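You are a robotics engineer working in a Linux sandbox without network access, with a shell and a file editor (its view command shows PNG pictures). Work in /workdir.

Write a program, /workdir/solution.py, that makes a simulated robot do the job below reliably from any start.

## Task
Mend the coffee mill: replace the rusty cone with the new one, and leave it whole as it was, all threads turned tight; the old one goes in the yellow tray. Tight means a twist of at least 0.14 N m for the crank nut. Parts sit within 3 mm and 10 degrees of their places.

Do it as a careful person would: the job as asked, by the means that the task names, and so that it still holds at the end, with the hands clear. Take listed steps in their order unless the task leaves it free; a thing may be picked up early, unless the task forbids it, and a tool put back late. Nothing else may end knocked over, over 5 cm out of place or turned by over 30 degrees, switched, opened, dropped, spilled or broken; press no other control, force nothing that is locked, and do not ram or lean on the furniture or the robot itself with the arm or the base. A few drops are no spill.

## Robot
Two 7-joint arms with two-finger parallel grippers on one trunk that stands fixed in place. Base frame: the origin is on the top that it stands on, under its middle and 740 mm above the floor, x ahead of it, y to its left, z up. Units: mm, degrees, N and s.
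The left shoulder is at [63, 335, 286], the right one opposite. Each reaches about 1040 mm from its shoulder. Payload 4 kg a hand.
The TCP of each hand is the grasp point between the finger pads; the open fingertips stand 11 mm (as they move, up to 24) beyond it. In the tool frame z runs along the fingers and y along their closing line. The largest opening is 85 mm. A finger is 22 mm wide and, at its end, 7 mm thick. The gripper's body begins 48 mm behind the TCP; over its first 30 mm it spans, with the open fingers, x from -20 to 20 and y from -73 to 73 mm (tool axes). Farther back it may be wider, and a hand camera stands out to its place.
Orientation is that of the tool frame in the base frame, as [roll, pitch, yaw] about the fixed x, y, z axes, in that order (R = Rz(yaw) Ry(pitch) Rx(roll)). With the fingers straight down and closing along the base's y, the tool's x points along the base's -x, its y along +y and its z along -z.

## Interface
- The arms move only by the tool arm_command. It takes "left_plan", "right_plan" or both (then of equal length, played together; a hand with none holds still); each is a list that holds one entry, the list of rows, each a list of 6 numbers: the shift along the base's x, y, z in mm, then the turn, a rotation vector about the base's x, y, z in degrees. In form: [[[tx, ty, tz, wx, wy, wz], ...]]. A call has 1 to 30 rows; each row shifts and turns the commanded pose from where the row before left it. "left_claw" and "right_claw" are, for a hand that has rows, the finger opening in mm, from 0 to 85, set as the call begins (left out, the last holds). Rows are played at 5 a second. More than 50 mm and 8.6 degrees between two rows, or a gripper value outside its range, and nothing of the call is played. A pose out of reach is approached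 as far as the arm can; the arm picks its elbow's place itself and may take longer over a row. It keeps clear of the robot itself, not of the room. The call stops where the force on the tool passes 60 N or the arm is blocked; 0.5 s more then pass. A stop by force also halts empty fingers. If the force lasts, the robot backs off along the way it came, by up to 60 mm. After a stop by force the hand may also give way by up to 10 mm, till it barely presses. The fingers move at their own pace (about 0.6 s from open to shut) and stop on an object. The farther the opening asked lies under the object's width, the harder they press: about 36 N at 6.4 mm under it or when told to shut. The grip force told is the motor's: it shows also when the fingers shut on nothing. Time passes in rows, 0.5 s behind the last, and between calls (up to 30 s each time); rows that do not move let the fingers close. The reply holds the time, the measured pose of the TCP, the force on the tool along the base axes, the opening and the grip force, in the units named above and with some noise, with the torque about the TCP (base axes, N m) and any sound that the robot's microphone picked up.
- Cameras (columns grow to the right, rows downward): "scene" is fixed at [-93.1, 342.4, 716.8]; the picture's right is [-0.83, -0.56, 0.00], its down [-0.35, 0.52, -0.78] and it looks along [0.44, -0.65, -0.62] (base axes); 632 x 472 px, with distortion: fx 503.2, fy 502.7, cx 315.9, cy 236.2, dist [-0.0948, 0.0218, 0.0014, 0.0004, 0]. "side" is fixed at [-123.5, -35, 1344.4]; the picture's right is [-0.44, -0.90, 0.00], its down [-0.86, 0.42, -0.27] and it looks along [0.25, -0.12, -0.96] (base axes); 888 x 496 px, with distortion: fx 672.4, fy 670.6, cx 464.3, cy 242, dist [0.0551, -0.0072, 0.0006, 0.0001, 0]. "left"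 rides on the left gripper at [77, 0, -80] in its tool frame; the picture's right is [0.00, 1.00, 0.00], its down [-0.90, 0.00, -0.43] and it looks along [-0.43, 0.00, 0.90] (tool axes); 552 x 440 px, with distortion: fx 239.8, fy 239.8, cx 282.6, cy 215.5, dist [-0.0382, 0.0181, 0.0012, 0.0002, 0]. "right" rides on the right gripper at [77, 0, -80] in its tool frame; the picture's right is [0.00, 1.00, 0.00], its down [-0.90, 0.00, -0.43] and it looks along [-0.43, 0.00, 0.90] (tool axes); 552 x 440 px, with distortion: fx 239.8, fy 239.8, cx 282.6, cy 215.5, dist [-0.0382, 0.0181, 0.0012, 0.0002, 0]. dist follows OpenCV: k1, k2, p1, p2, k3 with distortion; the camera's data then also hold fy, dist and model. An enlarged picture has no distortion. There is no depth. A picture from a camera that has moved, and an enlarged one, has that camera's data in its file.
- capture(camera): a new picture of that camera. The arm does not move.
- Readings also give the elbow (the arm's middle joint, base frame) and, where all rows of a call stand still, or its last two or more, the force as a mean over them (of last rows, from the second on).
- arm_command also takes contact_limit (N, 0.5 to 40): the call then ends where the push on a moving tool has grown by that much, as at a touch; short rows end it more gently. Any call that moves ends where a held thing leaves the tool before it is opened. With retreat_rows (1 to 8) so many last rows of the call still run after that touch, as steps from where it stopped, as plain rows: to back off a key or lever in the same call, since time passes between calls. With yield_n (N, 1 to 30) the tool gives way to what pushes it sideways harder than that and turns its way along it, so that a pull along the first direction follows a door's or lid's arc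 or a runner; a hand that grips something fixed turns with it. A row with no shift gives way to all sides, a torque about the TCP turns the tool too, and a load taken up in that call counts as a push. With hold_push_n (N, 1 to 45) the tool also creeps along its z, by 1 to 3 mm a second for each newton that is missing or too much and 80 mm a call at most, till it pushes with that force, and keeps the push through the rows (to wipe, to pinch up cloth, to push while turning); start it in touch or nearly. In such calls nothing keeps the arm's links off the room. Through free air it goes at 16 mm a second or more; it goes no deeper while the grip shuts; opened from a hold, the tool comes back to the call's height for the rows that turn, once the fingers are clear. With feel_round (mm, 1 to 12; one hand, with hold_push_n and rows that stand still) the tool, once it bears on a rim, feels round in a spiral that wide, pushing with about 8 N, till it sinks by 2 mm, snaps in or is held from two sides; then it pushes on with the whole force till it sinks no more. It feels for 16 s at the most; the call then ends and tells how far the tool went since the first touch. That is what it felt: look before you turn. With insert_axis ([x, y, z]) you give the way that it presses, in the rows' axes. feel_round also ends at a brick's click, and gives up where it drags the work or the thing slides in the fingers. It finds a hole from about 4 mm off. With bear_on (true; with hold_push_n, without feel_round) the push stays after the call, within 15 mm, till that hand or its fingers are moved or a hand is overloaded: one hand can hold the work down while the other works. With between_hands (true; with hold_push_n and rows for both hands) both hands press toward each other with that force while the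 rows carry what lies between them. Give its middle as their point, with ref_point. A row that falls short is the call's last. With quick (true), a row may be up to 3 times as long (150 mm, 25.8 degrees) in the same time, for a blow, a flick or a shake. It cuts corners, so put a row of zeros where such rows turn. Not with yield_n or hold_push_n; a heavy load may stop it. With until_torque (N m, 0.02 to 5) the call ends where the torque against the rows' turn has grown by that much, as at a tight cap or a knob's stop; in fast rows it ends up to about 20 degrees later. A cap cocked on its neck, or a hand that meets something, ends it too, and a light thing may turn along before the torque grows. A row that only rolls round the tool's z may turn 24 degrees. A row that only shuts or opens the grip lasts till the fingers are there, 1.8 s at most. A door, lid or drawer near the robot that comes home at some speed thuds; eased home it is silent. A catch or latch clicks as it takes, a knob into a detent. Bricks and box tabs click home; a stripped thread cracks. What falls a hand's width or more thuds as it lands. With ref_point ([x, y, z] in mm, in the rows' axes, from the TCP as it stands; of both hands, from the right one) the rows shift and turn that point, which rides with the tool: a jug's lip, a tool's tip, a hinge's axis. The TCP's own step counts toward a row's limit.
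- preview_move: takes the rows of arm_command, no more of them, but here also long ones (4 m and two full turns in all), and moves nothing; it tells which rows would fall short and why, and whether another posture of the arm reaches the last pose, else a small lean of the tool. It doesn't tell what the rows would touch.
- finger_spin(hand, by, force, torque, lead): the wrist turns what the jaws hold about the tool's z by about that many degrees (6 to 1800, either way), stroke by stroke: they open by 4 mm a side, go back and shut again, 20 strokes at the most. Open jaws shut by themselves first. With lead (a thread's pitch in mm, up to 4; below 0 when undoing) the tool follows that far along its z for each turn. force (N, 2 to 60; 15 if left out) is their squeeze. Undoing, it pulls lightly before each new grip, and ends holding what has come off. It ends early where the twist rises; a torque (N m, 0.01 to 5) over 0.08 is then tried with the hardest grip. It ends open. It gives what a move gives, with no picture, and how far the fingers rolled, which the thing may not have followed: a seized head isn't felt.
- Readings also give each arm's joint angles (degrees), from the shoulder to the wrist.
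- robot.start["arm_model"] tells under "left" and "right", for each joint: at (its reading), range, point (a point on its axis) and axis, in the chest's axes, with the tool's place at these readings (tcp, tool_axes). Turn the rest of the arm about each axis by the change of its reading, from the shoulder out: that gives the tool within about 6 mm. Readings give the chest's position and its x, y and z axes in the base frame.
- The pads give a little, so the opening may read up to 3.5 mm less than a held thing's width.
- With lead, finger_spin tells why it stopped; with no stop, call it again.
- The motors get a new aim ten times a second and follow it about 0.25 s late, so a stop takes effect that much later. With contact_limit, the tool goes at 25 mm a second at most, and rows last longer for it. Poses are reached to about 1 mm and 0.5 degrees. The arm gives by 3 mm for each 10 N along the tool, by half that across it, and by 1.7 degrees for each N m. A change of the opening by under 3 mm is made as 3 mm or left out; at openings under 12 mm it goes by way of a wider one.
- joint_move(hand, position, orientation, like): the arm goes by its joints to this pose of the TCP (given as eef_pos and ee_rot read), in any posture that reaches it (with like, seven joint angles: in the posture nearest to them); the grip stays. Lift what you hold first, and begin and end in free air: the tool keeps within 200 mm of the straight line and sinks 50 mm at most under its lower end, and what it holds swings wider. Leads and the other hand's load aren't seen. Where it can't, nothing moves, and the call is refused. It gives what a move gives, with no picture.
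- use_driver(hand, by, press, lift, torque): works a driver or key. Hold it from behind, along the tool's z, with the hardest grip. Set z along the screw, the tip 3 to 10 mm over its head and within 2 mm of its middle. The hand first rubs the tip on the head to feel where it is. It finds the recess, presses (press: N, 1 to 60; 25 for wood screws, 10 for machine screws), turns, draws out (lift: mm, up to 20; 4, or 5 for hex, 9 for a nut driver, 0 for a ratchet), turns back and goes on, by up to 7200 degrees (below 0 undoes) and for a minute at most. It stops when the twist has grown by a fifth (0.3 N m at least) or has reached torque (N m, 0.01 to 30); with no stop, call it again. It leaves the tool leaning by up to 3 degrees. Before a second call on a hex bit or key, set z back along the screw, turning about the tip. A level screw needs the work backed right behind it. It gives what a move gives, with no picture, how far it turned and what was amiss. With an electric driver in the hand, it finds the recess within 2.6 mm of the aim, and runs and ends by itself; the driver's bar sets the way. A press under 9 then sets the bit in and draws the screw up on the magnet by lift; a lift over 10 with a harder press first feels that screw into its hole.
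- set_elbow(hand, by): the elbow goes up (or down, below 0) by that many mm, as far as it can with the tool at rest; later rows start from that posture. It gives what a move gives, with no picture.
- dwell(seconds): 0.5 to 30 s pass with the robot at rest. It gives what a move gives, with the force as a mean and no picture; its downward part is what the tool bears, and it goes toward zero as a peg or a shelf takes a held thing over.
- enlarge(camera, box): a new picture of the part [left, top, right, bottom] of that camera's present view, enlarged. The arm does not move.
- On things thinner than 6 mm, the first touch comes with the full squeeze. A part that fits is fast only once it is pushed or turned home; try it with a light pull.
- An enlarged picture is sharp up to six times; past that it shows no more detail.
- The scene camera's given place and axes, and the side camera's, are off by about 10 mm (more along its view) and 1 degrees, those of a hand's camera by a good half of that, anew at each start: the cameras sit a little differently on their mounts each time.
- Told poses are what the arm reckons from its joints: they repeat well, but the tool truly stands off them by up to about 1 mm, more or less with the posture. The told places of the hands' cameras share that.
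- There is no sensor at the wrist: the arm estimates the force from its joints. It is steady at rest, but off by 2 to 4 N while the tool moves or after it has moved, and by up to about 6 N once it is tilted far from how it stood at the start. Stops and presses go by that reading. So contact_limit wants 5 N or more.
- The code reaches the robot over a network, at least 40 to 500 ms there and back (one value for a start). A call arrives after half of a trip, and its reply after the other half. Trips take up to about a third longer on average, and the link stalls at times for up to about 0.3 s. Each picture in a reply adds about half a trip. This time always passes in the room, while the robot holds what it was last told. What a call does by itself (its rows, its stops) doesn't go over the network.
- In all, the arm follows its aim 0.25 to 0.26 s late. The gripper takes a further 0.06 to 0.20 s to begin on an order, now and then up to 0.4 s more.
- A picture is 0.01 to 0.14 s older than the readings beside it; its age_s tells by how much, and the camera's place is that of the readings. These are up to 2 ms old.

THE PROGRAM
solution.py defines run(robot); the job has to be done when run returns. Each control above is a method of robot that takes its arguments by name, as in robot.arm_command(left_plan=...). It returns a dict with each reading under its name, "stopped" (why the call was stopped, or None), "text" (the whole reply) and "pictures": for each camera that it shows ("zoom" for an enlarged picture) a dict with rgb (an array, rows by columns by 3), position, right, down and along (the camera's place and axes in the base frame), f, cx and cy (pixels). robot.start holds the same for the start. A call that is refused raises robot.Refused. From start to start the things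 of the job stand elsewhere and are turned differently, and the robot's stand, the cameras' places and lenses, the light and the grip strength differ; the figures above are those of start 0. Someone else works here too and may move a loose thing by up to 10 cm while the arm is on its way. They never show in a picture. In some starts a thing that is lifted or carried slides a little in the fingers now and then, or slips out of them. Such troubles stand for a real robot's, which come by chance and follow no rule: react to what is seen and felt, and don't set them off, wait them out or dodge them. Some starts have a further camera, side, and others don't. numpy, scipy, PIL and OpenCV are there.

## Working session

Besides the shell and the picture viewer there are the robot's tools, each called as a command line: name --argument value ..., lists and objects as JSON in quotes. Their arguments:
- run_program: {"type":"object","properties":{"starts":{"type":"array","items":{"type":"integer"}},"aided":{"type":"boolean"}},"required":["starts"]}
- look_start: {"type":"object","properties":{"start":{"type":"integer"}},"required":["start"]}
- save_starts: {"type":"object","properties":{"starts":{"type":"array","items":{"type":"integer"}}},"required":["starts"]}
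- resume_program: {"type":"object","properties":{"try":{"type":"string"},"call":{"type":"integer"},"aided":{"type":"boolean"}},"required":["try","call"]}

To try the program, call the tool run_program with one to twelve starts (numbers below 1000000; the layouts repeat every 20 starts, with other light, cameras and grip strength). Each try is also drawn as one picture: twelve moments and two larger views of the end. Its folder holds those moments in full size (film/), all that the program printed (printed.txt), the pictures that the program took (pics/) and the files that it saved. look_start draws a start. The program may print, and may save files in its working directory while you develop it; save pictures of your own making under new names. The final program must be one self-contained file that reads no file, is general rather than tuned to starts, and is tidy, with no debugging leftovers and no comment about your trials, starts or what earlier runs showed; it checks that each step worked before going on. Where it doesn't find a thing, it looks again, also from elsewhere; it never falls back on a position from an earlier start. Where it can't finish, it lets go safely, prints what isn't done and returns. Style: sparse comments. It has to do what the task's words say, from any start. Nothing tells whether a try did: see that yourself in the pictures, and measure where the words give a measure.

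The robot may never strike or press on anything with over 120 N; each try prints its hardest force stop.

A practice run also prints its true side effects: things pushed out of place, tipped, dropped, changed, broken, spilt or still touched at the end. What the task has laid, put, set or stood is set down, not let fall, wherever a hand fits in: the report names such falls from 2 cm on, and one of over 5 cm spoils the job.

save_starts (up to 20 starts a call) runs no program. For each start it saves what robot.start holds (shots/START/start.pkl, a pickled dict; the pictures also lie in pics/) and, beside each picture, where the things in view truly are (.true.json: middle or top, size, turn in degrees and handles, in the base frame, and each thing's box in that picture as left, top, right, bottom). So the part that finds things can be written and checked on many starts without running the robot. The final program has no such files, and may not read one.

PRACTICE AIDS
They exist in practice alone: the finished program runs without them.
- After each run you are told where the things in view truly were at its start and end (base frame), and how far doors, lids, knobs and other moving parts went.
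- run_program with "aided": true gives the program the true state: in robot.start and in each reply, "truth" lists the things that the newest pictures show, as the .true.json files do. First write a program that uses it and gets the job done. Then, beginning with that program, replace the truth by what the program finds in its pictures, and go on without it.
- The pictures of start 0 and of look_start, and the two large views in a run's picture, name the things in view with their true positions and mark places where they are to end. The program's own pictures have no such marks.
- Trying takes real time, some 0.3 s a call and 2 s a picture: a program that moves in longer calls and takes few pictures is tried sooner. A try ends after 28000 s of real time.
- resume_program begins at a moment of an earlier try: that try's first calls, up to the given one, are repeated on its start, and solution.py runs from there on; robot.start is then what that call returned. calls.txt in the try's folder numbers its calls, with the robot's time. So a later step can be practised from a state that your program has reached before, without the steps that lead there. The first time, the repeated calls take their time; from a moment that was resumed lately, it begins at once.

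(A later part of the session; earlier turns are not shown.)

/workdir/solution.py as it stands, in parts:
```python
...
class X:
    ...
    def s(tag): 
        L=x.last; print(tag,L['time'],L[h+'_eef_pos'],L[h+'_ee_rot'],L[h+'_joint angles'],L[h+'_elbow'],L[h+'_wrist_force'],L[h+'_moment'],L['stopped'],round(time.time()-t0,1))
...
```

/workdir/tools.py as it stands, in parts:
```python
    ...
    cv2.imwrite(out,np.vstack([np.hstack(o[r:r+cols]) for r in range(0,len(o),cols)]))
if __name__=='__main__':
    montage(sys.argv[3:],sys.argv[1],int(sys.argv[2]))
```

run_program --starts '[5]'

```text
start 5: the program ran to its end; ended at 42 s after 26 calls; force stops 0; side effects: none; picture: runs/006_start5/film.png
truly, at the start (base frame, mm): coffee mill middle [181.0, -24.0, 63.0], turned -87.0 degrees; new cone middle [304.0, 174.0, 17.0], turned 15.0 degrees; bridge bar middle [181.0, -24.0, 93.0], turned -87.0 degrees; mill crank middle [141.0, -26.0, 121.0], turned -177.0 degrees; crank nut middle [181.0, -24.0, 125.0], turned -87.0 degrees; rusty cone middle [181.0, -24.0, 67.0], turned -87.0 degrees; scrap top [203.0, -238.0, 4.0], turned -117.0 degrees; leaflet middle [465.0, -158.0, 133.0], turned -105.0 degrees; fondue lid middle [447.0, 192.0, 15.0], turned -90.0 degrees; splash guard middle [572.0, 162.0, 12.0], turned -90.0 degrees; yellow fondue fork middle [426.0, 349.0, 15.0], turned 0.0 degrees; white fondue fork middle [462.0, 349.0, 15.0], turned 0.0 degrees; blue fondue fork middle [498.0, 349.0, 15.0], turned 0.0 degrees; green fondue fork middle [534.0, 349.0, 15.0], turned 0.0 degrees; fork rest middle [482.0, 342.0, 6.0], turned -90.0 degrees; fondue pot middle [652.0, 297.0, 28.0], turned -90.0 degrees
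truly, at the end (base frame, mm): coffee mill middle [181.0, -24.0, 63.0], turned -87.0 degrees; new cone middle [304.0, 174.0, 17.0], turned 15.0 degrees; bridge bar middle [181.0, -24.0, 93.0], turned -87.0 degrees; mill crank middle [141.0, -26.0, 121.0], turned -177.0 degrees; crank nut middle [181.0, -24.0, 125.0], turned -87.0 degrees; rusty cone middle [181.0, -24.0, 67.0], turned -87.0 degrees; scrap top [203.0, -238.0, 4.0], turned -117.0 degrees; yellow tray middle [203.0, -238.0, 11.0], turned -117.0 degrees; leaflet middle [465.0, -158.0, 133.0], turned -105.0 degrees; fondue lid middle [447.0, 192.0, 15.0], turned -90.0 degrees; splash guard middle [572.0, 162.0, 12.0], turned -90.0 degrees; yellow fondue fork middle [426.0, 349.0, 15.0], turned 0.0 degrees; white fondue fork middle [462.0, 349.0, 15.0], turned 0.0 degrees; blue fondue fork middle [498.0, 349.0, 15.0], turned 0.0 degrees; green fondue fork middle [534.0, 349.0, 15.0], turned 0.0 degrees; fork rest middle [482.0, 342.0, 6.0], turned -90.0 degrees
7.9
dx0.3 15.2 [181.0, -24.0, 180.3] [-180.0, 0.1, 68.2] [60.7, 13.1, -8.9, 118.1, 2.7, 49.1, -3.0] [111.1, -250.0, 696.0] [1.3, 0.7, -0.8] [-0.08, 0.08, -0.03] None 8.4
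dx-0.3 16.0 [181.0, -23.9, 180.3] [-180.0, 0.1, 68.2] [60.7, 13.1, -8.9, 118.1, 2.7, 49.1, -3.0] [111.1, -250.0, 696.0] [1.3, 0.6, -0.8] [-0.07, 0.08, -0.03] None 8.9
dx-0.3 16.8 [181.0, -23.9, 180.3] [-180.0, 0.1, 68.2] [60.7, 13.1, -8.9, 118.1, 2.7, 49.1, -3.0] [111.1, -250.0, 696.0] [1.4, 0.6, -0.9] [-0.07, 0.1, -0.03] None 9.3
dx-0.3 17.6 [179.5, -23.7, 180.2] [-180.0, 0.1, 68.2] [60.9, 13.1, -9.0, 118.2, 2.7, 49.0, -3.2] [111.1, -250.0, 696.0] [0.8, 0.7, -1.3] [-0.07, 0.05, -0.01] None 10.0
dx-0.3 18.5 [179.7, -23.7, 180.3] [-180.0, 0.1, 68.2] [60.9, 13.1, -9.0, 118.1, 2.7, 49.0, -3.2] [111.1, -250.0, 696.0] [0.8, 0.6, -1.3] [-0.06, 0.05, -0.01] None 10.4
dx2 19.3 [181.8, -24.1, 180.1] [-180.0, 0.1, 68.2] [60.6, 13.1, -8.9, 118.1, 2.7, 49.1, -2.8] [111.1, -250.0, 696.0] [1.8, -0.5, 0.0] [0.01, 0.24, 0.0] None 10.8
dx-2 20.1 [179.7, -23.6, 179.9] [-180.0, 0.1, 68.2] [60.9, 13.1, -9.0, 118.2, 2.7, 49.0, -3.2] [111.1, -250.0, 696.0] [0.3, 1.4, 0.4] [-0.18, 0.01, -0.01] None 11.2
+120 22.4 [180.4, -23.5, 180.6] [179.8, 0.1, -171.9] [13.7, 45.4, -90.0, 117.0, 48.9, 71.3, 64.4] [348.9, -271.0, 586.0] [2.1, 2.2, -2.8] [-0.33, 0.31, 0.02] None 12.4
-240 26.1 [178.8, -23.3, 180.2] [-179.8, 0.0, -51.8] [126.5, 27.8, 79.9, 120.3, -32.4, 58.6, -81.5] [-50.9, -160.9, 655.0] [-1.2, 2.5, -2.0] [-0.34, -0.17, 0.0] None 15.1
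+240 29.9 [179.9, -23.4, 180.5] [180.0, 0.1, -171.8] [14.1, 45.4, -89.8, 116.8, 48.8, 71.4, 64.4] [349.1, -269.9, 586.0] [-0.6, 0.5, -1.8] [-0.08, -0.11, -0.01] None 17.3
row 1 steps farther than a row can; nothing moved
-240 33.7 [179.6, -23.5, 181.0] [-179.7, 0.3, -52.0] [126.4, 27.5, 80.0, 120.4, -32.5, 58.6, -81.4] [-49.8, -163.0, 656.0] [-0.5, 0.6, -1.2] [0.01, -0.16, -0.14] None 20.0
-30 34.7 [179.7, -23.9, 180.6] [-179.8, 0.2, -81.9] [128.3, 33.7, 87.5, 120.4, -38.3, 63.5, -104.0] [-79.0, -136.1, 632.0] [-0.3, 0.6, -2.1] [-0.07, -0.07, -0.05] None 20.6
+288 39.0 [179.9, -24.0, 180.3] [179.9, 0.0, -153.5] [14.0, 48.2, -92.5, 117.0, 50.8, 74.0, 80.3] [362.9, -266.9, 571.0] [0.5, 0.4, 0.0] [-0.1, 0.01, -0.07] None 22.9
-138 41.3 [179.4, -23.8, 180.4] [-179.8, 0.1, 67.6] [72.0, 12.6, 4.5, 118.5, -1.6, 49.1, 1.0] [93.9, -244.1, 695.9] [-0.7, 2.8, -1.2] [-0.35, -0.19, -0.12] None 24.6
{'stopped': None, 'text': 'every row is in reach', 'every row is in reach': '', 'pictures': {}}
```

```bash
cd /workdir; cat runs/006_start5/printed.txt | cut -c1-900 | head -16
```

```text
start 0.0 [393.2, -238.4, 388.4] [180.0, 0.1, -180.0] [-45.2, 18.7, -82.4, 85.6, 18.6, 91.6, 143.8] [143.0, -428.9, 686.1] [0.0, 0.0, 0.0] [0.0, 0.0, 0.0] None 0.0
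roll120 2.5 [393.0, -238.8, 388.5] [-179.9, 0.2, 59.6] [3.3, 4.8, -13.2, 86.6, 1.2, 88.8, 43.1] [94.0, -333.9, 704.9] [-1.5, 0.3, 0.3] [-0.06, -0.22, -0.08] None 1.3
above 5.7 [181.9, -23.4, 249.5] [179.9, -0.3, 68.2] [34.8, 9.5, -38.2, 109.7, 6.8, 62.7, -7.5] [118.0, -297.9, 701.0] [1.4, -0.3, 0.1] [0.0, 0.17, -0.05] None 3.0
low 6.7 [180.7, -23.9, 180.4] [-180.0, 0.2, 68.2] [38.5, 16.4, -36.5, 117.3, 12.5, 50.3, -13.7] [153.8, -263.9, 691.1] [0.6, 2.6, 0.3] [-0.32, 0.03, -0.02] None 3.9
elbow 8.6 [180.3, -24.4, 180.3] [-180.0, 0.1, 68.2] [60.8, 13.0, -8.9, 118.2, 2.7, 49.1, -3.0] [110.1, -251.0, 696.0] [0.3, 1.0, -1.9] [-0.05, -0.04, -0.03] None 4.9
zero 10.2 [179.7, -23.5, 180.2] [-180.0, 0.1, 68.2] [60.9, 13.1, -9.0, 118.1, 2.7, 49.1, -3.2] [111.1, -250.0, 696.0] [0.0, 0.6, -3.5] [-0.02, -0.1, -0.07] None 5.8
zero 11.0 [179.7, -23.6, 180.1] [-180.0, 0.1, 68.2] [60.9, 13.1, -9.0, 118.1, 2.7, 49.1, -3.2] [111.1, -250.0, 696.0] [-0.1, 0.6, -3.6] [-0.02, -0.1, -0.07] None 6.2
zero 11.9 [179.7, -23.6, 180.1] [-180.0, 0.1, 68.2] [60.9, 13.1, -9.0, 118.1, 2.7, 49.1, -3.2] [111.1, -250.0, 696.0] [-0.1, 0.5, -3.7] [0.0, -0.11, -0.07] None 6.9
dx0.3 12.7 [179.7, -23.6, 180.1] [-180.0, 0.1, 68.2] [60.9, 13.1, -9.0, 118.1, 2.7, 49.1, -3.2] [111.1, -250.0, 696.0] [0.1, 0.6, -3.6] [-0.01, -0.08, -0.06] None 7.2
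dx0.3 13.5 [179.7, -23.6, 180.1] [-180.0, 0.1, 68.2] [60.9, 13.1, -9.0, 118.1, 2.7, 49.1, -3.2] [111.1, -250.0, 696.0] [0.0, 0.5, -3.6] [-0.01, -0.1, -0.06] None 7.5
dx0.3 14.3 [181.2, -23.9, 180.3] [-180.0, 0.1, 68.2] [60.7, 13.1, -8.9, 118.1, 2.7, 49.1, -3.0] [111.1, -250.0, 696.0] [1.3, 0.7, -0.9] [-0.08, 0.08, -0.04] None 7.9
dx0.3 15.2 [181.0, -24.0, 180.3] [-180.0, 0.1, 68.2] [60.7, 13.1, -8.9, 118.1, 2.7, 49.1, -3.0] [111.1, -250.0, 696.0] [1.3, 0.7, -0.8] [-0.08, 0.08, -0.03] None 8.4
dx-0.3 16.0 [181.0, -23.9, 180.3] [-180.0, 0.1, 68.2] [60.7, 13.1, -8.9, 118.1, 2.7, 49.1, -3.0] [111.1, -250.0, 696.0] [1.3, 0.6, -0.8] [-0.07, 0.08, -0.03] None 8.9
dx-0.3 16.8 [181.0, -23.9, 180.3] [-180.0, 0.1, 68.2] [60.7, 13.1, -8.9, 118.1, 2.7, 49.1, -3.0] [111.1, -250.0, 696.0] [1.4, 0.6, -0.9] [-0.07, 0.1, -0.03] None 9.3
dx-0.3 17.6 [179.5, -23.7, 180.2] [-180.0, 0.1, 68.2] [60.9, 13.1, -9.0, 118.2, 2.7, 49.0, -3.2] [111.1, -250.0, 696.0] [0.8, 0.7, -1.3] [-0.07, 0.05, -0.01] None 10.0
dx-0.3 18.5 [179.7, -23.7, 180.3] [-180.0, 0.1, 68.2] [60.9, 13.1, -9.0, 118.1, 2.7, 49.0, -3.2] [111.1, -250.0, 696.0] [0.8, 0.6, -1.3] [-0.06, 0.05, -0.01] None 10.4
```

```bash
cd /workdir; cat > lib0.py <<'E'
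import numpy as np, time, os, json, pickle
from scipy.spatial.transform import Rotation as Rot
def Rof(rpy): return Rot.from_euler('xyz',rpy,degrees=True).as_matrix()
def Rz(a): return Rot.from_euler('z',a,degrees=True).as_matrix()
def wrap(a): return (a+180)%360-180
def down(yaw,tilt=0):
    return Rz(yaw)@np.diag([1.,-1,-1])@Rot.from_euler('y',tilt,degrees=True).as_matrix()
CAM=np.array([77.,0,-80]); ALONG=np.array([-0.43,0,0.903])
SH={'left':np.array([60.,330]),'right':np.array([60.,-330])}
def az(h,p): d=np.array(p[:2])-SH[h]; return np.degrees(np.arctan2(d[1],d[0]))
class X:
    def __init__(s,robot):
        s.r=robot; s.last=dict(robot.start); s.n=0; s.log=[]; s.cmd={h:s.pose(h) for h in SH}; s.pics=[]
    def call(s,name,**k):
        r=getattr(s.r,name)(**k); s.n+=1
        s.last.update({a:b for a,b in r.items() if a!='pictures'})
        s.log.append((name,k,{a:b for a,b in r.items() if a!='pictures'},{c:{a:b for a,b in p.items() if a!='rgb'} for c,p in (r.get('pictures') or {}).items()}))
        if 'hand' in k: s.cmd[k['hand']]=s.pose(k['hand'])
        return r
    def keep(s,tag,h,r):
        for c,p in r['pictures'].items():
            s.pics.append(dict(p,tag=tag,hand=h,n=s.n,state={a:b for a,b in s.last.items() if a not in('pictures','text','arm_model')}))
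    def save(s): pickle.dump(s.log,open('log.pkl','wb')); pickle.dump(s.pics,open('pics.pkl','wb'))
    def pose(s,h): return np.array(s.last[h+'_eef_pos'],float),Rof(s.last[h+'_ee_rot'])
    def st(s,h):
        L=s.last; return f"#{s.n} t={L['time']} p={L[h+'_eef_pos']} r={L[h+'_ee_rot']} F={L[h+'_wrist_force']} M={L[h+'_moment']} w={L[h+'_grip_width']} g={L[h+'_gripper_force']} {(L.get('stopped') or '')[:70]}"
    def extra(s):
        return [l for l in s.last['text'].split('\n') if not l.startswith(('left_','right_','time','chest','right joints','left joints'))]
    def rows(s,h,rows,claw=None,**k):
        while rows:
            a={h+'_plan':[[list(map(float,r)) for r in rows[:30]]]}
            if claw is not None: a[h+'_claw']=claw
            r=s.call('arm_command',**a,**k)
            p,R=s.cmd[h]
            for q in rows[:30]: p=p+q[:3]; R=Rot.from_rotvec(q[3:],degrees=True).as_matrix()@R
            s.cmd[h]=(p,R); rows=rows[30:]
            if 'out of reach' in r['text']: print(s.extra()); raise RuntimeError('reach')
            if r['stopped'] or 'hold_push_n' in k: s.cmd[h]=s.pose(h)
            if r['stopped']: break
        return r
    def yaw(s,h):
        p,R=s.cmd[h]; y=np.degrees(np.arctan2(R[1,0],R[0,0])); a=az(h,p); rel=wrap(y-a)
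        q=s.last[h+'_joint angles'][6]*(1 if h=='right' else -1)
        if abs(rel)>120 and rel*q<0: rel-=360*np.sign(rel)
        return a+rel
    def go(s,h,p=None,yaw=None,tilt=0,claw=None,step=40,still=0,**k):
        p0,R0=s.cmd[h]; p=p0 if p is None else np.array(p,float); y0=s.yaw(h)
        y1=y0 if yaw is None else az(h,p)+wrap(yaw-az(h,p))
        w=Rot.from_matrix(down(y0,tilt)@R0.T).as_rotvec(degrees=True)
        n=int(max(1,np.ceil(np.linalg.norm(p-p0)/step),np.ceil((abs(y1-y0)+np.linalg.norm(w))/8.3)))
        rows=[]; R=R0
        for i in range(1,n+1):
            Q=Rz((y1-y0)*i/n)@Rot.from_rotvec(w*i/n,degrees=True).as_matrix()@R0
            rows.append(np.r_[(p-p0)/n,Rot.from_matrix(Q@R.T).as_rotvec(degrees=True)]); R=Q
        return s.rows(h,rows+[np.zeros(6)]*still,claw,**k)
    def grip(s,h,w,n=1): return s.rows(h,[np.zeros(6)]*n,w)
    def view(s,h,P,yaw,dist,tilt=0):
        R=down(yaw,tilt); return s.go(h,np.array(P)-R@(CAM+ALONG*dist),yaw,tilt,still=1)
    def zoom(s,h,P,half,tag=''):
        p,R=s.pose(h); q=R.T@(np.array(P)-p)-CAM
        z=q@ALONG; u=282.6+239.8*q[1]/z; v=215.5+239.8*(q@[-0.903,0,-0.43])/z; a=239.8*half/z
        b=[max(0,u-a*1.25),max(0,v-a),min(552,u+a*1.25),min(440,v+a)]
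        r=s.call('enlarge',camera=h,box=[int(round(x)) for x in b]); s.keep(tag,h,r); return r
    def cap(s,h,tag=''): s.keep(tag,h,s.call('capture',camera=h))
    def T(s,name):
        for t in s.last['truth']:
            if t['name']==name: return t
def tr(x,names):
    return [(t['name'],t['centre'],t['yaw'],t['tilt']) for t in x.last['truth'] if t['name'] in names]
def unit(a): return np.array([np.cos(np.radians(a)),np.sin(np.radians(a)),0])
E
cat > e5.py <<'E'
def put(x,h,xy,z,yaw,w,name):
    p,R=x.cmd[h]
    x.go(h,[p[0],p[1],175],step=8); x.zoom(h,x.pose(h)[0]-[0,0,15],22,name+' held'); x.zoom(h,x.pose(h)[0]-[0,0,15],80,name+' held'); print(tr(x,[name]),x.st(h))
    x.go(h,[xy[0],xy[1],190],yaw); x.go(h,[xy[0],xy[1],z+8],still=1)
    x.go(h,[xy[0],xy[1],z-8],step=1.5,contact_limit=6); print('touch',x.st(h))
    x.grip(h,w); p,R=x.pose(h); x.go(h,[p[0],p[1],190]); 
def take(x,h,xy,z,yaw,w,name):
    x.go(h,[xy[0],xy[1],190],yaw,claw=w); x.go(h,[xy[0],xy[1],z],step=15,still=1); print(x.st(h))
    x.grip(h,0); print('grip',x.st(h))
    x.zoom(h,[xy[0],xy[1],z-15],30,name+' gripped')
def run(robot):
  x=X(robot); h='right'
  try:
    M=np.array([181.3,-24.,0]); yaw=-87; a=az(h,M)
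    x.go(h,yaw=60); x.go(h,M+[0,0,250],a); x.call('set_elbow',hand=h,by=200)
    for y,t,d in ((a-90,0,230),(a,0,230),(a+90,0,230),(a,-30,230),(a,25,230)):
        x.view(h,M+[0,0,100],y,d,t); x.zoom(h,M+[0,0,100],85,'whole')
    x.go(h,M+[0,0,190],a-100,claw=38);x.go(h,M+[0,0,141],step=15,still=1)
    for i in range(10):
        x.grip(h,0); r0=x.st(h)
        x.rows(h,[np.array([0,0,20/360,0,0,20])]*10)
        if i in(0,1,9): print(r0,'\n',x.st(h))
        x.grip(h,36); x.rows(h,[np.array([0,0,0,0,0,-20])]*10)
    x.go(h,yaw=a); x.zoom(h,M+[0,0,130],22,'nut'); print(tr(x,['crank nut']),x.st(h))
    x.call('finger_spin',hand=h,by=-720,lead=-1.0,force=30); print(x.st(h),x.extra())
    put(x,h,[330,20],24,a,45,'crank nut')
    x.view(h,M+[0,0,110],a,160); x.zoom(h,M+[0,0,110],25,'nonut')
    take(x,h,M,127,yaw+90,35,'mill crank')
    put(x,h,[250,110],27,yaw+90,35,'mill crank')
    x.view(h,M+[0,0,110],a,160); x.zoom(h,M+[0,0,110],25,'nocrank');x.zoom(h,M+[0,0,100],75,'nocrank')
    take(x,h,M,108.5,yaw+180,35,'bridge bar')
    put(x,h,[290,-60],24,yaw+180,35,'bridge bar')
    x.view(h,M+[0,0,110],a,160); x.zoom(h,M+[0,0,100],35,'nobar');x.zoom(h,M+[0,0,90],75,'nobar')
    take(x,h,M,93,a,32,'rusty cone')
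    put(x,h,[340,90],43,a,35,'rusty cone')
    x.view(h,M+[0,0,110],a,160); x.zoom(h,M+[0,0,110],25,'bare');x.zoom(h,M+[0,0,90],75,'bare')
  finally:
    x.save()
E
cat lib0.py e5.py > solution.py
```

```text
(no output)
```

run_program --starts '[5]' --aided true

```text
start 5: the program crashed; ended at 219 s after 106 calls; force stops 0; side effects: cm cone old is still touched; picture: runs/007_start5/film.png
truly, at the start (base frame, mm): coffee mill middle [181.0, -24.0, 63.0], turned -87.0 degrees; new cone middle [304.0, 174.0, 17.0], turned 15.0 degrees; bridge bar middle [181.0, -24.0, 93.0], turned -87.0 degrees; mill crank middle [141.0, -26.0, 121.0], turned -177.0 degrees; crank nut middle [181.0, -24.0, 125.0], turned -87.0 degrees; rusty cone middle [181.0, -24.0, 67.0], turned -87.0 degrees; scrap top [203.0, -238.0, 4.0], turned -117.0 degrees; leaflet middle [465.0, -158.0, 133.0], turned -105.0 degrees; fondue lid middle [447.0, 192.0, 15.0], turned -90.0 degrees; splash guard middle [572.0, 162.0, 12.0], turned -90.0 degrees; yellow fondue fork middle [426.0, 349.0, 15.0], turned 0.0 degrees; white fondue fork middle [462.0, 349.0, 15.0], turned 0.0 degrees; blue fondue fork middle [498.0, 349.0, 15.0], turned 0.0 degrees; green fondue fork middle [534.0, 349.0, 15.0], turned 0.0 degrees; fork rest middle [482.0, 342.0, 6.0], turned -90.0 degrees; fondue pot middle [652.0, 297.0, 28.0], turned -90.0 degrees
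truly, at the end (base frame, mm): coffee mill middle [181.0, -23.0, 63.0], turned -87.0 degrees; new cone middle [304.0, 174.0, 17.0], turned 15.0 degrees; bridge bar middle [290.0, -60.0, 9.0], turned -87.0 degrees; mill crank middle [210.0, 108.0, 19.0], turned -177.0 degrees; crank nut middle [330.0, 21.0, 10.0], turned -46.0 degrees; rusty cone middle [320.0, 77.0, 162.0], turned -88.0 degrees; scrap top [203.0, -238.0, 4.0], turned -117.0 degrees; fondue lid middle [447.0, 192.0, 15.0], turned -90.0 degrees; leaflet middle [465.0, -158.0, 133.0], turned -105.0 degrees; yellow fondue fork middle [426.0, 349.0, 15.0], turned 0.0 degrees; splash guard middle [572.0, 162.0, 12.0], turned -90.0 degrees; white fondue fork middle [462.0, 349.0, 15.0], turned 0.0 degrees; blue fondue fork middle [498.0, 349.0, 15.0], turned 0.0 degrees; fork rest middle [482.0, 342.0, 6.0], turned -90.0 degrees; green fondue fork middle [534.0, 349.0, 15.0], turned 0.0 degrees; yellow tray middle [203.0, -238.0, 11.0], turned -117.0 degrees
 
grip #71 t=177.7 p=[181.4, -23.8, 127.0] r=[-180.0, 0.0, 3.2] F=[1.0, 4.4, 0.2] M=[-0.45, 0.11, 0.01] w=17.9 g=35.6 
[('mill crank', [140.0, -27.0, 166.0], -177.0, 6)] #75 t=180.1 p=[181.2, -24.7, 175.0] r=[-180.0, -0.1, 3.2] F=[0.9, 1.5, -1.1] M=[-0.16, 0.03, -0.17] w=17.9 g=36.1 
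touch #78 t=186.2 p=[250.2, 110.4, 24.4] r=[180.0, 0.3, 3.1] F=[0.5, 0.2, 0.3] M=[-0.04, 0.13, 0.01] w=17.9 g=35.5 stopped in row 10 (right hand): the force on the tool changed by as mu
#85 t=195.3 p=[181.3, -25.1, 108.4] r=[-180.0, -0.2, 93.2] F=[-0.8, 0.8, -1.9] M=[-0.13, -0.05, 0.07] w=35.5 g=0.1 
grip #86 t=196.6 p=[181.3, -25.1, 108.6] r=[-180.0, -0.2, 93.2] F=[-0.8, 0.0, -1.3] M=[-0.05, -0.05, 0.05] w=17.9 g=36.2 
[('bridge bar', [181.0, -24.0, 159.0], -87.0, 0)] #90 t=199.2 p=[181.2, -25.2, 175.1] r=[-180.0, -0.3, 93.2] F=[-0.6, 2.0, -3.6] M=[-0.26, -0.11, -0.14] w=17.9 g=35.6 
touch #93 t=204.7 p=[290.0, -61.1, 24.6] r=[-180.0, -0.2, 93.2] F=[0.7, 2.4, -1.1] M=[-0.3, 0.05, -0.05] w=17.9 g=35.5 stopped in row 8 (right hand): the force on the tool changed by as muc
#100 t=212.8 p=[181.1, -24.2, 92.9] r=[179.7, -0.2, 68.1] F=[-1.0, 2.0, 0.5] M=[-0.33, -0.05, 0.07] w=31.7 g=0.0 
grip #101 t=213.8 p=[180.9, -24.2, 92.9] r=[179.8, -0.3, 68.1] F=[-1.5, 2.1, 0.8] M=[-0.31, -0.07, 0.07] w=16.6 g=36.1 
[('rusty cone', [181.0, -24.0, 149.0], -88.0, 0)] #105 t=216.8 p=[180.5, -24.1, 175.4] r=[179.7, -0.2, 68.1] F=[0.7, 2.8, -1.5] M=[-0.34, 0.11, -0.16] w=16.6 g=35.6 
['right hand out of reach, approached as far as the arm can: row 5 (row 5: the arm would meet the other arm; short by 25.0 mm and 0.0 degrees)']
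Traceback (most recent call last):
  File "solution.py", line 105, in run
    put(x,h,[340,90],43,a,35,'rusty cone')
    ~~~^^^^^^^^^^^^^^^^^^^^^^^^^^^^^^^^^^^
  File "solution.py", line 74, in put
    x.go(h,[xy[0],xy[1],190],yaw); x.go(h,[xy[0],xy[1],z+8],still=1)
    ~~~~^^^^^^^^^^^^^^^^^^^^^^^^^
  File "solution.py", line 55, in go
    return s.rows(h,rows+[np.zeros(6)]*still,claw,**k)
           ~~~~~~^^^^^^^^^^^^^^^^^^^^^^^^^^^^^^^^^^^^^
  File "solution.py", line 37, in rows
    if 'out of reach' in r['text']: print(s.extra()); raise RuntimeError('reach')
                                                      ^^^^^^^^^^^^^^^^^^^^^^^^^^^
RuntimeError: reach
```

```bash
cd /workdir; cat runs/007_start5/printed.txt | cut -c1-400 | head -16
```

```text
#16 t=31.9 p=[179.8, -22.8, 140.9] r=[-179.9, 0.0, -31.4] F=[1.3, 1.7, -0.1] M=[0.09, 0.05, -0.03] w=26.2 g=36.2  
 #17 t=35.5 p=[183.1, -24.0, 140.5] r=[-179.8, 0.5, 168.7] F=[7.2, -3.4, -1.7] M=[0.09, -0.17, -0.04] w=25.0 g=35.1 
#20 t=41.9 p=[179.9, -22.8, 141.9] r=[-179.7, 0.0, -31.6] F=[0.8, 2.1, -1.4] M=[-0.25, 0.05, -0.09] w=26.9 g=35.5  
 #21 t=45.4 p=[182.9, -23.9, 142.0] r=[-179.8, 0.3, 168.7] F=[6.3, -1.5, -1.2] M=[-0.52, -0.28, -0.04] w=26.9 g=35.8 
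#52 t=121.5 p=[180.1, -22.7, 149.8] r=[-179.8, 0.1, -31.4] F=[1.9, -1.9, 0.3] M=[0.16, 0.33, -0.01] w=26.9 g=35.9  
 #53 t=125.0 p=[182.7, -23.9, 150.1] r=[-179.8, 0.3, 168.6] F=[5.6, -4.0, -1.8] M=[-0.09, -0.24, -0.03] w=26.9 g=35.7 
[('crank nut', [181.0, -23.0, 130.0], 121.0, 0)] #57 t=133.4 p=[180.4, -22.9, 150.6] r=[-179.8, 0.2, 68.6] F=[0.4, 0.0, -2.6] M=[0.11, 0.05, 0.0] w=35.8 g=0.1 
#58 t=158.7 p=[181.7, -23.1, 156.6] r=[180.0, -0.3, -141.5] F=[-0.6, 0.5, -1.8] M=[0.0, -0.13, -0.16] w=26.9 g=36.0 it has come off its thread and is still held ['fingers rolled: -330.0', 'strokes: 3', 'stopped: it has come off its thread and is still held']
[('crank nut', [181.0, -24.0, 154.0], 92.0, 0)] #61 t=159.9 p=[181.4, -23.5, 175.2] r=[180.0, -0.3, -141.5] F=[1.0, 0.9, -0.8] M=[0.08, 0.04, -0.19] w=26.9 g=35.7 
touch #64 t=167.8 p=[329.8, 20.9, 31.4] r=[-179.9, 0.0, 68.4] F=[-2.0, -2.2, -1.4] M=[0.28, -0.28, -0.04] w=25.3 g=36.1 stopped in row 4 (right hand): the force on the tool changed by as muc
#70 t=176.5 p=[181.6, -24.0, 126.8] r=[179.9, -0.1, 3.2] F=[0.8, 3.2, -0.1] M=[-0.43, 0.08, 0.02] w=35.2 g=0.0 
grip #71 t=177.7 p=[181.4, -23.8, 127.0] r=[-180.0, 0.0, 3.2] F=[1.0, 4.4, 0.2] M=[-0.45, 0.11, 0.01] w=17.9 g=35.6 
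[('mill crank', [140.0, -27.0, 166.0], -177.0, 6)] #75 t=180.1 p=[181.2, -24.7, 175.0] r=[-180.0, -0.1, 3.2] F=[0.9, 1.5, -1.1] M=[-0.16, 0.03, -0.17] w=17.9 g=36.1 
touch #78 t=186.2 p=[250.2, 110.4, 24.4] r=[180.0, 0.3, 3.1] F=[0.5, 0.2, 0.3] M=[-0.04, 0.13, 0.01] w=17.9 g=35.5 stopped in row 10 (right hand): the force on the tool changed by as mu
#85 t=195.3 p=[181.3, -25.1, 108.4] r=[-180.0, -0.2, 93.2] F=[-0.8, 0.8, -1.9] M=[-0.13, -0.05, 0.07] w=35.5 g=0.1 
grip #86 t=196.6 p=[181.3, -25.1, 108.6] r=[-180.0, -0.2, 93.2] F=[-0.8, 0.0, -1.3] M=[-0.05, -0.05, 0.05] w=17.9 g=36.2 
```

```bash
cd /workdir; python3 - <<'E'
s=open('e5.py').read()
s=s[:s.index('def run')]+'''
def run(robot):
  x=X(robot); h='right'
  try:
    M=np.array([181.3,-24.,0]); yaw=-87; a=az(h,M)
    x.go('left',[400,480,400])
    put(x,h,[340,90],43,a,35,'rusty cone'); x.grip(h,85)
    def multi(P,half,tag,vs):
        a=az(h,P)
        for y,t,d in vs:
            try:
                x.view(h,P,a+y,d,t); x.zoom(h,P,half,tag)
                if tag=='bare': x.zoom(h,M+[0,0,112],20,'shaft')
            except RuntimeError: pass
    multi(M+[0,0,85],80,'bare',((-65,0,200),(25,0,200),(100,0,200),(25,-30,200),(25,-52,200),(25,0,200),(25,25,200)))
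    x.go(h,[250,0,230],60)
    multi([330,21,10],22,'nut',((0,0,200),(0,-30,200),(0,0,200),(0,25,200)))
    x.go(h,[250,0,230],60)
    multi([340,90,16],24,'rusty',((0,0,200),(0,-30,200),(0,0,200)))
    multi([304,174,16],24,'new',((0,0,200),(0,-30,200),(0,0,200),(0,25,200)))
    x.go(h,[250,100,230],60)
    multi([215,108,15],55,'crank',((25,0,230),(25,-30,230),(25,0,230),(-65,0,230),(25,25,230)))
    x.go(h,[250,0,230],60)
    multi([290,-60,9],70,'bar',((-45,0,230),(45,0,230),(45,25,230)))
    x.go(h,[250,0,260],60); x.cap(h,'all')
    x.go(h,[300,-150,300],45); x.zoom(h,[203,-238,10],70,'tray'); x.cap(h,'all')
    print(x.last['truth'])
  finally:
    x.save()
'''
open('e6.py','w').write(s)
E
cat lib0.py e6.py > solution.py
```

```text
(no output)
```

resume_program --try "runs/007_start5" --call 103 --aided true

```text
start 5: the program ran to its end; ended at 312 s after 75 calls; force stops 0; side effects: none; picture: runs/008_start5/film.png
truly, at the start (base frame, mm): coffee mill middle [181.0, -24.0, 63.0], turned -87.0 degrees; new cone middle [304.0, 174.0, 17.0], turned 15.0 degrees; bridge bar middle [181.0, -24.0, 93.0], turned -87.0 degrees; mill crank middle [141.0, -26.0, 121.0], turned -177.0 degrees; crank nut middle [181.0, -24.0, 125.0], turned -87.0 degrees; rusty cone middle [181.0, -24.0, 67.0], turned -87.0 degrees; scrap top [203.0, -238.0, 4.0], turned -117.0 degrees; leaflet middle [465.0, -158.0, 133.0], turned -105.0 degrees; fondue lid middle [447.0, 192.0, 15.0], turned -90.0 degrees; splash guard middle [572.0, 162.0, 12.0], turned -90.0 degrees; yellow fondue fork middle [426.0, 349.0, 15.0], turned 0.0 degrees; white fondue fork middle [462.0, 349.0, 15.0], turned 0.0 degrees; blue fondue fork middle [498.0, 349.0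, 15.0], turned 0.0 degrees; green fondue fork middle [534.0, 349.0, 15.0], turned 0.0 degrees; fork rest middle [482.0, 342.0, 6.0], turned -90.0 degrees; fondue pot middle [652.0, 297.0, 28.0], turned -90.0 degrees
truly, at the end (base frame, mm): coffee mill middle [181.0, -23.0, 63.0], turned -87.0 degrees; new cone middle [304.0, 174.0, 17.0], turned 15.0 degrees; bridge bar middle [290.0, -60.0, 9.0], turned -87.0 degrees; mill crank middle [210.0, 108.0, 19.0], turned -177.0 degrees; crank nut middle [330.0, 21.0, 10.0], turned -46.0 degrees; rusty cone middle [341.0, 91.0, 17.0], turned -88.0 degrees; scrap top [203.0, -238.0, 4.0], turned -117.0 degrees; leaflet middle [465.0, -158.0, 133.0], turned -105.0 degrees; yellow tray middle [203.0, -238.0, 11.0], turned -117.0 degrees; fondue slate middle [497.0, 577.0, 34.0], turned -90.0 degrees; yellow fondue fork middle [426.0, 349.0, 15.0], turned 0.0 degrees; white fondue fork middle [462.0, 349.0, 15.0], turned 0.0 degrees; blue fondue fork middle [498.0, 349.0, 15.0], turned 0.0 degrees; fork rest middle [482.0, 342.0, 6.0], turned -90.0 degrees; green fondue fork middle [534.0, 349.0, 15.0], turned 0.0 degrees
.5 p=[340.7, 90.5, 43.0] r=[-179.7, 0.2, 68.6] F=[2.1, -0.1, 0.5] M=[0.05, 0.31, 0.01] w=16.6 g=35.9 stopped in row 7 (right hand): the force on the tool changed by as muc
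['right hand out of reach, approached as far as the arm can: row 3 (row 3: the arm would meet the other arm; short by 6.0 mm and 3.0 degrees)']
['right hand out of reach, approached as far as the arm can: row 4 (row 4: joint 6 at its end (1 is at the shoulder); short by 8.0 mm and 5.0 degrees)']
[{'name': 'coffee mill', 'centre': [181.0, -23.0, 63.0], 'size': [134.0, 130.0, 125.0], 'yaw': -87.0, 'tilt': 0, 'foot_top_z': [0.0, 125.0]}, {'name': 'new cone', 'centre': [304.0, 174.0, 17.0], 'size': [34.0, 34.0, 33.0], 'yaw': 15.0, 'tilt': 0, 'foot_top_z': [0.0, 33.0]}, {'name': 'bridge bar', 'centre': [290.0, -60.0, 9.0], 'size': [134.0, 18.0, 18.0], 'yaw': -87.0, 'tilt': 0, 'foot_top_z': [0.0, 18.0]}, {'name': 'mill crank', 'centre': [210.0, 108.0, 19.0], 'size': [97.0, 25.0, 40.0], 'yaw': -177.0, 'tilt': 2, 'foot_top_z': [-3.0, 41.0]}, {'name': 'crank nut', 'centre': [330.0, 21.0, 10.0], 'size': [27.0, 27.0, 20.0], 'yaw': -46.0, 'tilt': 0, 'foot_top_z': [0.0, 21.0]}, {'name': 'rusty cone', 'centre': [341.0, 91.0, 17.0], 'size': [34.0, 34.0, 33.0], 'yaw': -88.0, 'tilt': 0, 'foot_top_z': [0.0, 33.0]}, {'name': 'scrap', 'top': [203.0, -238.0, 4.0], 'size': [94.0, 79.0], 'yaw': -117.0}, {'name': 'leaflet', 'centre': [465.0, -158.0, 133.0], 'size': [420.0, 193.0, 265.0], 'yaw': -105.0, 'tilt': 0, 'foot_top_z': [0.0, 265.0]}, {'name': 'yellow tray', 'centre': [203.0, -238.0, 11.0], 'size': [100.0, 85.0, 22.0], 'yaw': -117.0, 'tilt': 0, 'foot_top_z': [0.0, 22.0]}, {'name': 'fondue slate', 'centre': [497.0, 577.0, 34.0], 'size': [210.0, 160.0, 68.0], 'yaw': -90.0, 'tilt': 0, 'foot_top_z': [0.0, 68.0]}, {'name': 'yellow fondue fork', 'centre': [426.0, 349.0, 15.0], 'size': [12.0, 12.0, 157.0], 'yaw': 0.0, 'tilt': 87, 'foot_top_z': [2.0, 27.0]}, {'name': 'white fondue fork', 'centre':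 [462.0, 349.0, 15.0], 'size': [12.0, 12.0, 157.0], 'yaw': 0.0, 'tilt': 87, 'foot_top_z': [2.0, 27.0]}, {'name': 'blue fondue fork', 'centre': [498.0, 349.0, 15.0], 'size': [12.0, 12.0, 157.0], 'yaw': 0.0, 'tilt': 87, 'foot_top_z': [2.0, 27.0]}, {'name': 'fork rest', 'centre': [482.0, 342.0, 6.0], 'size': [120.0, 135.0, 12.0], 'yaw': -90.0, 'tilt': 0, 'foot_top_z': [0.0, 12.0]}, {'name': 'green fondue fork', 'centre': [534.0, 349.0, 15.0], 'size': [12.0, 12.0, 157.0], 'yaw': 0.0, 'tilt': 87, 'foot_top_z': [2.0, 27.0]}]
```

```bash
cd /workdir; cat > pk.py <<'E'
import pickle,sys,cv2,numpy as np
def sheet(ims,out,cols,s=1.0):
    ims=[cv2.resize(i,None,fx=s,fy=s,interpolation=cv2.INTER_AREA) if s!=1 else i for i in ims]
    H=max(i.shape[0] for i in ims); W=max(i.shape[1] for i in ims); o=[]
    for i in ims:
        c=np.zeros((H,W,3),np.uint8); c[:i.shape[0],:i.shape[1]]=i; o.append(c)
    while len(o)%cols: o.append(np.zeros_like(o[0]))
    cv2.imwrite(out,np.vstack([np.hstack(o[r:r+cols]) for r in range(0,len(o),cols)])[...,::-1])
def lab(im,t):
    im=np.ascontiguousarray(im).copy(); cv2.putText(im,t,(4,18),0,0.6,(255,255,0),2); return im
if __name__=='__main__':
    P=pickle.load(open(sys.argv[1]+'/pics.pkl','rb'))
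    if len(sys.argv)==2: print([(i,p['tag']) for i,p in enumerate(P)])
    else: sheet([lab(P[int(i)]['rgb'],f"{i} {P[int(i)]['tag']}") for i in sys.argv[4:]],'view/a.png',int(sys.argv[2]),float(sys.argv[3]))
E
python3 pk.py runs/007_start5; python3 pk.py runs/008_start5; python3 pk.py runs/008_start5 4 0.9 2 4 8 10 3 5 9 11
```

```text
[(0, 'whole'), (1, 'whole'), (2, 'whole'), (3, 'whole'), (4, 'whole'), (5, 'nut'), (6, 'crank nut held'), (7, 'crank nut held'), (8, 'nonut'), (9, 'mill crank gripped'), (10, 'mill crank held'), (11, 'mill crank held'), (12, 'nocrank'), (13, 'nocrank'), (14, 'bridge bar gripped'), (15, 'bridge bar held'), (16, 'bridge bar held'), (17, 'nobar'), (18, 'nobar'), (19, 'rusty cone gripped'), (20, 'rusty cone held'), (21, 'rusty cone held')]
[(0, 'rusty cone held'), (1, 'rusty cone held'), (2, 'bare'), (3, 'shaft'), (4, 'bare'), (5, 'shaft'), (6, 'bare'), (7, 'shaft'), (8, 'bare'), (9, 'shaft'), (10, 'bare'), (11, 'shaft'), (12, 'bare'), (13, 'shaft'), (14, 'nut'), (15, 'nut'), (16, 'nut'), (17, 'nut'), (18, 'rusty'), (19, 'rusty'), (20, 'rusty'), (21, 'new'), (22, 'new'), (23, 'new'), (24, 'crank'), (25, 'crank'), (26, 'crank'), (27, 'crank'), (28, 'crank'), (29, 'bar'), (30, 'bar'), (31, 'bar'), (32, 'all'), (33, 'tray'), (34, 'all')]
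```

View /workdir/view/a.png

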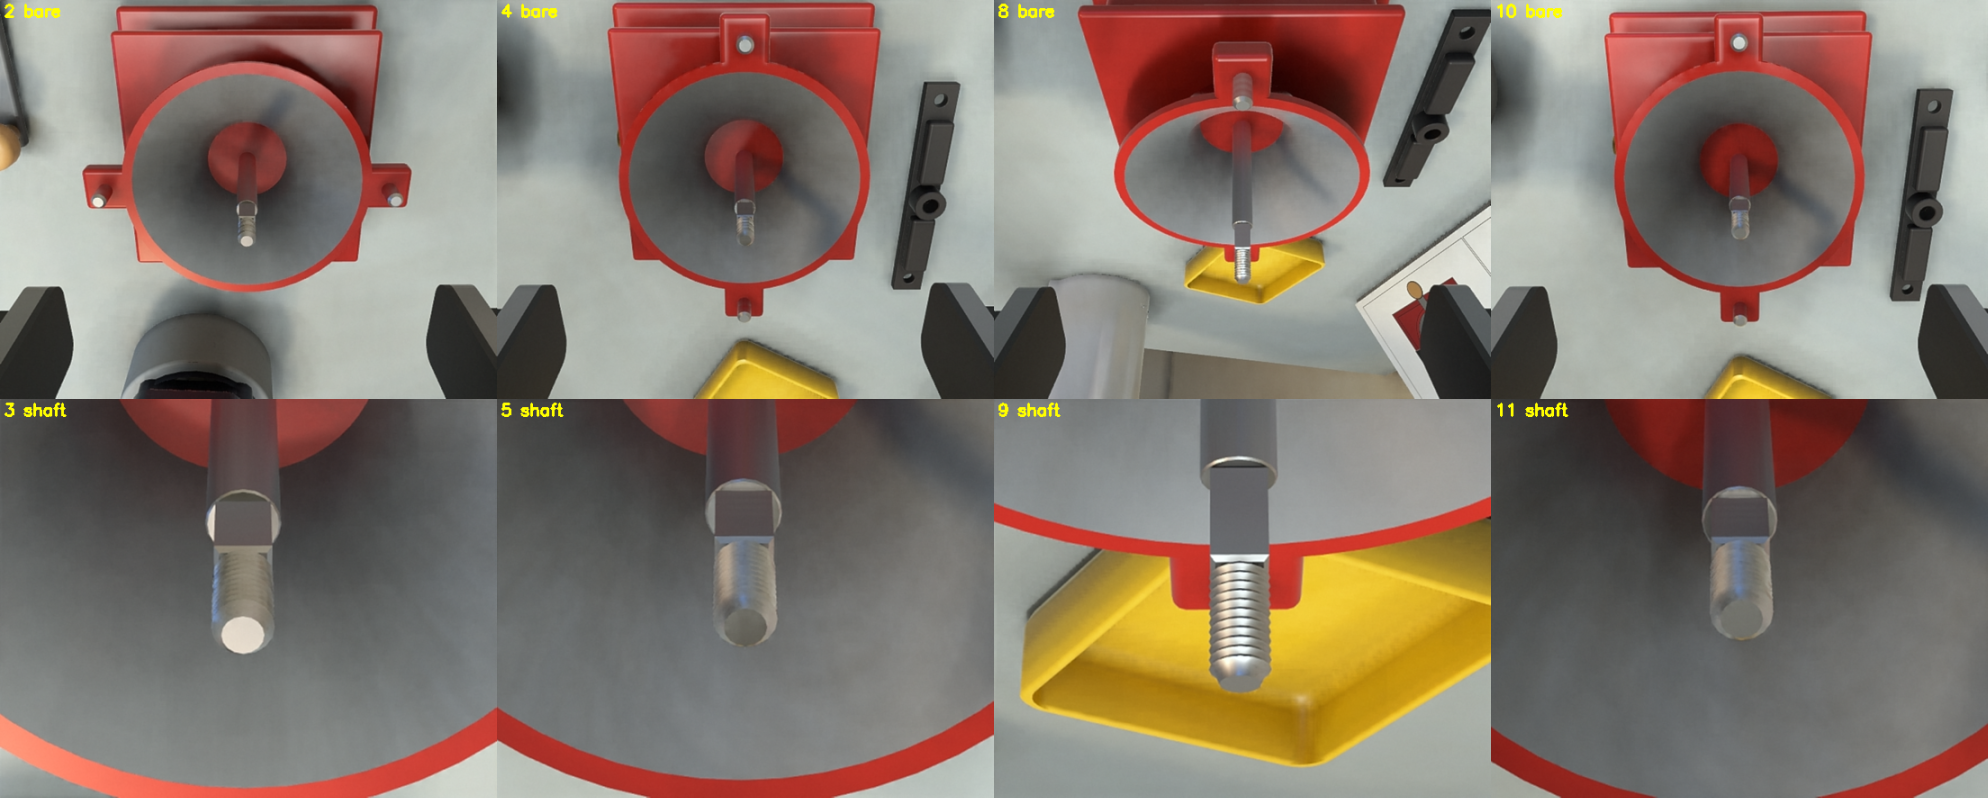

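```bash
cd /workdir; python3 pk.py runs/008_start5 4 0.85 14 15 17 19 21 22 23 24 25 26 27 29; cp view/a.png view/b.png; python3 pk.py runs/007_start5 4 0.85 6 8 10 11 15 16 17 20
```

```text
(no output)
```

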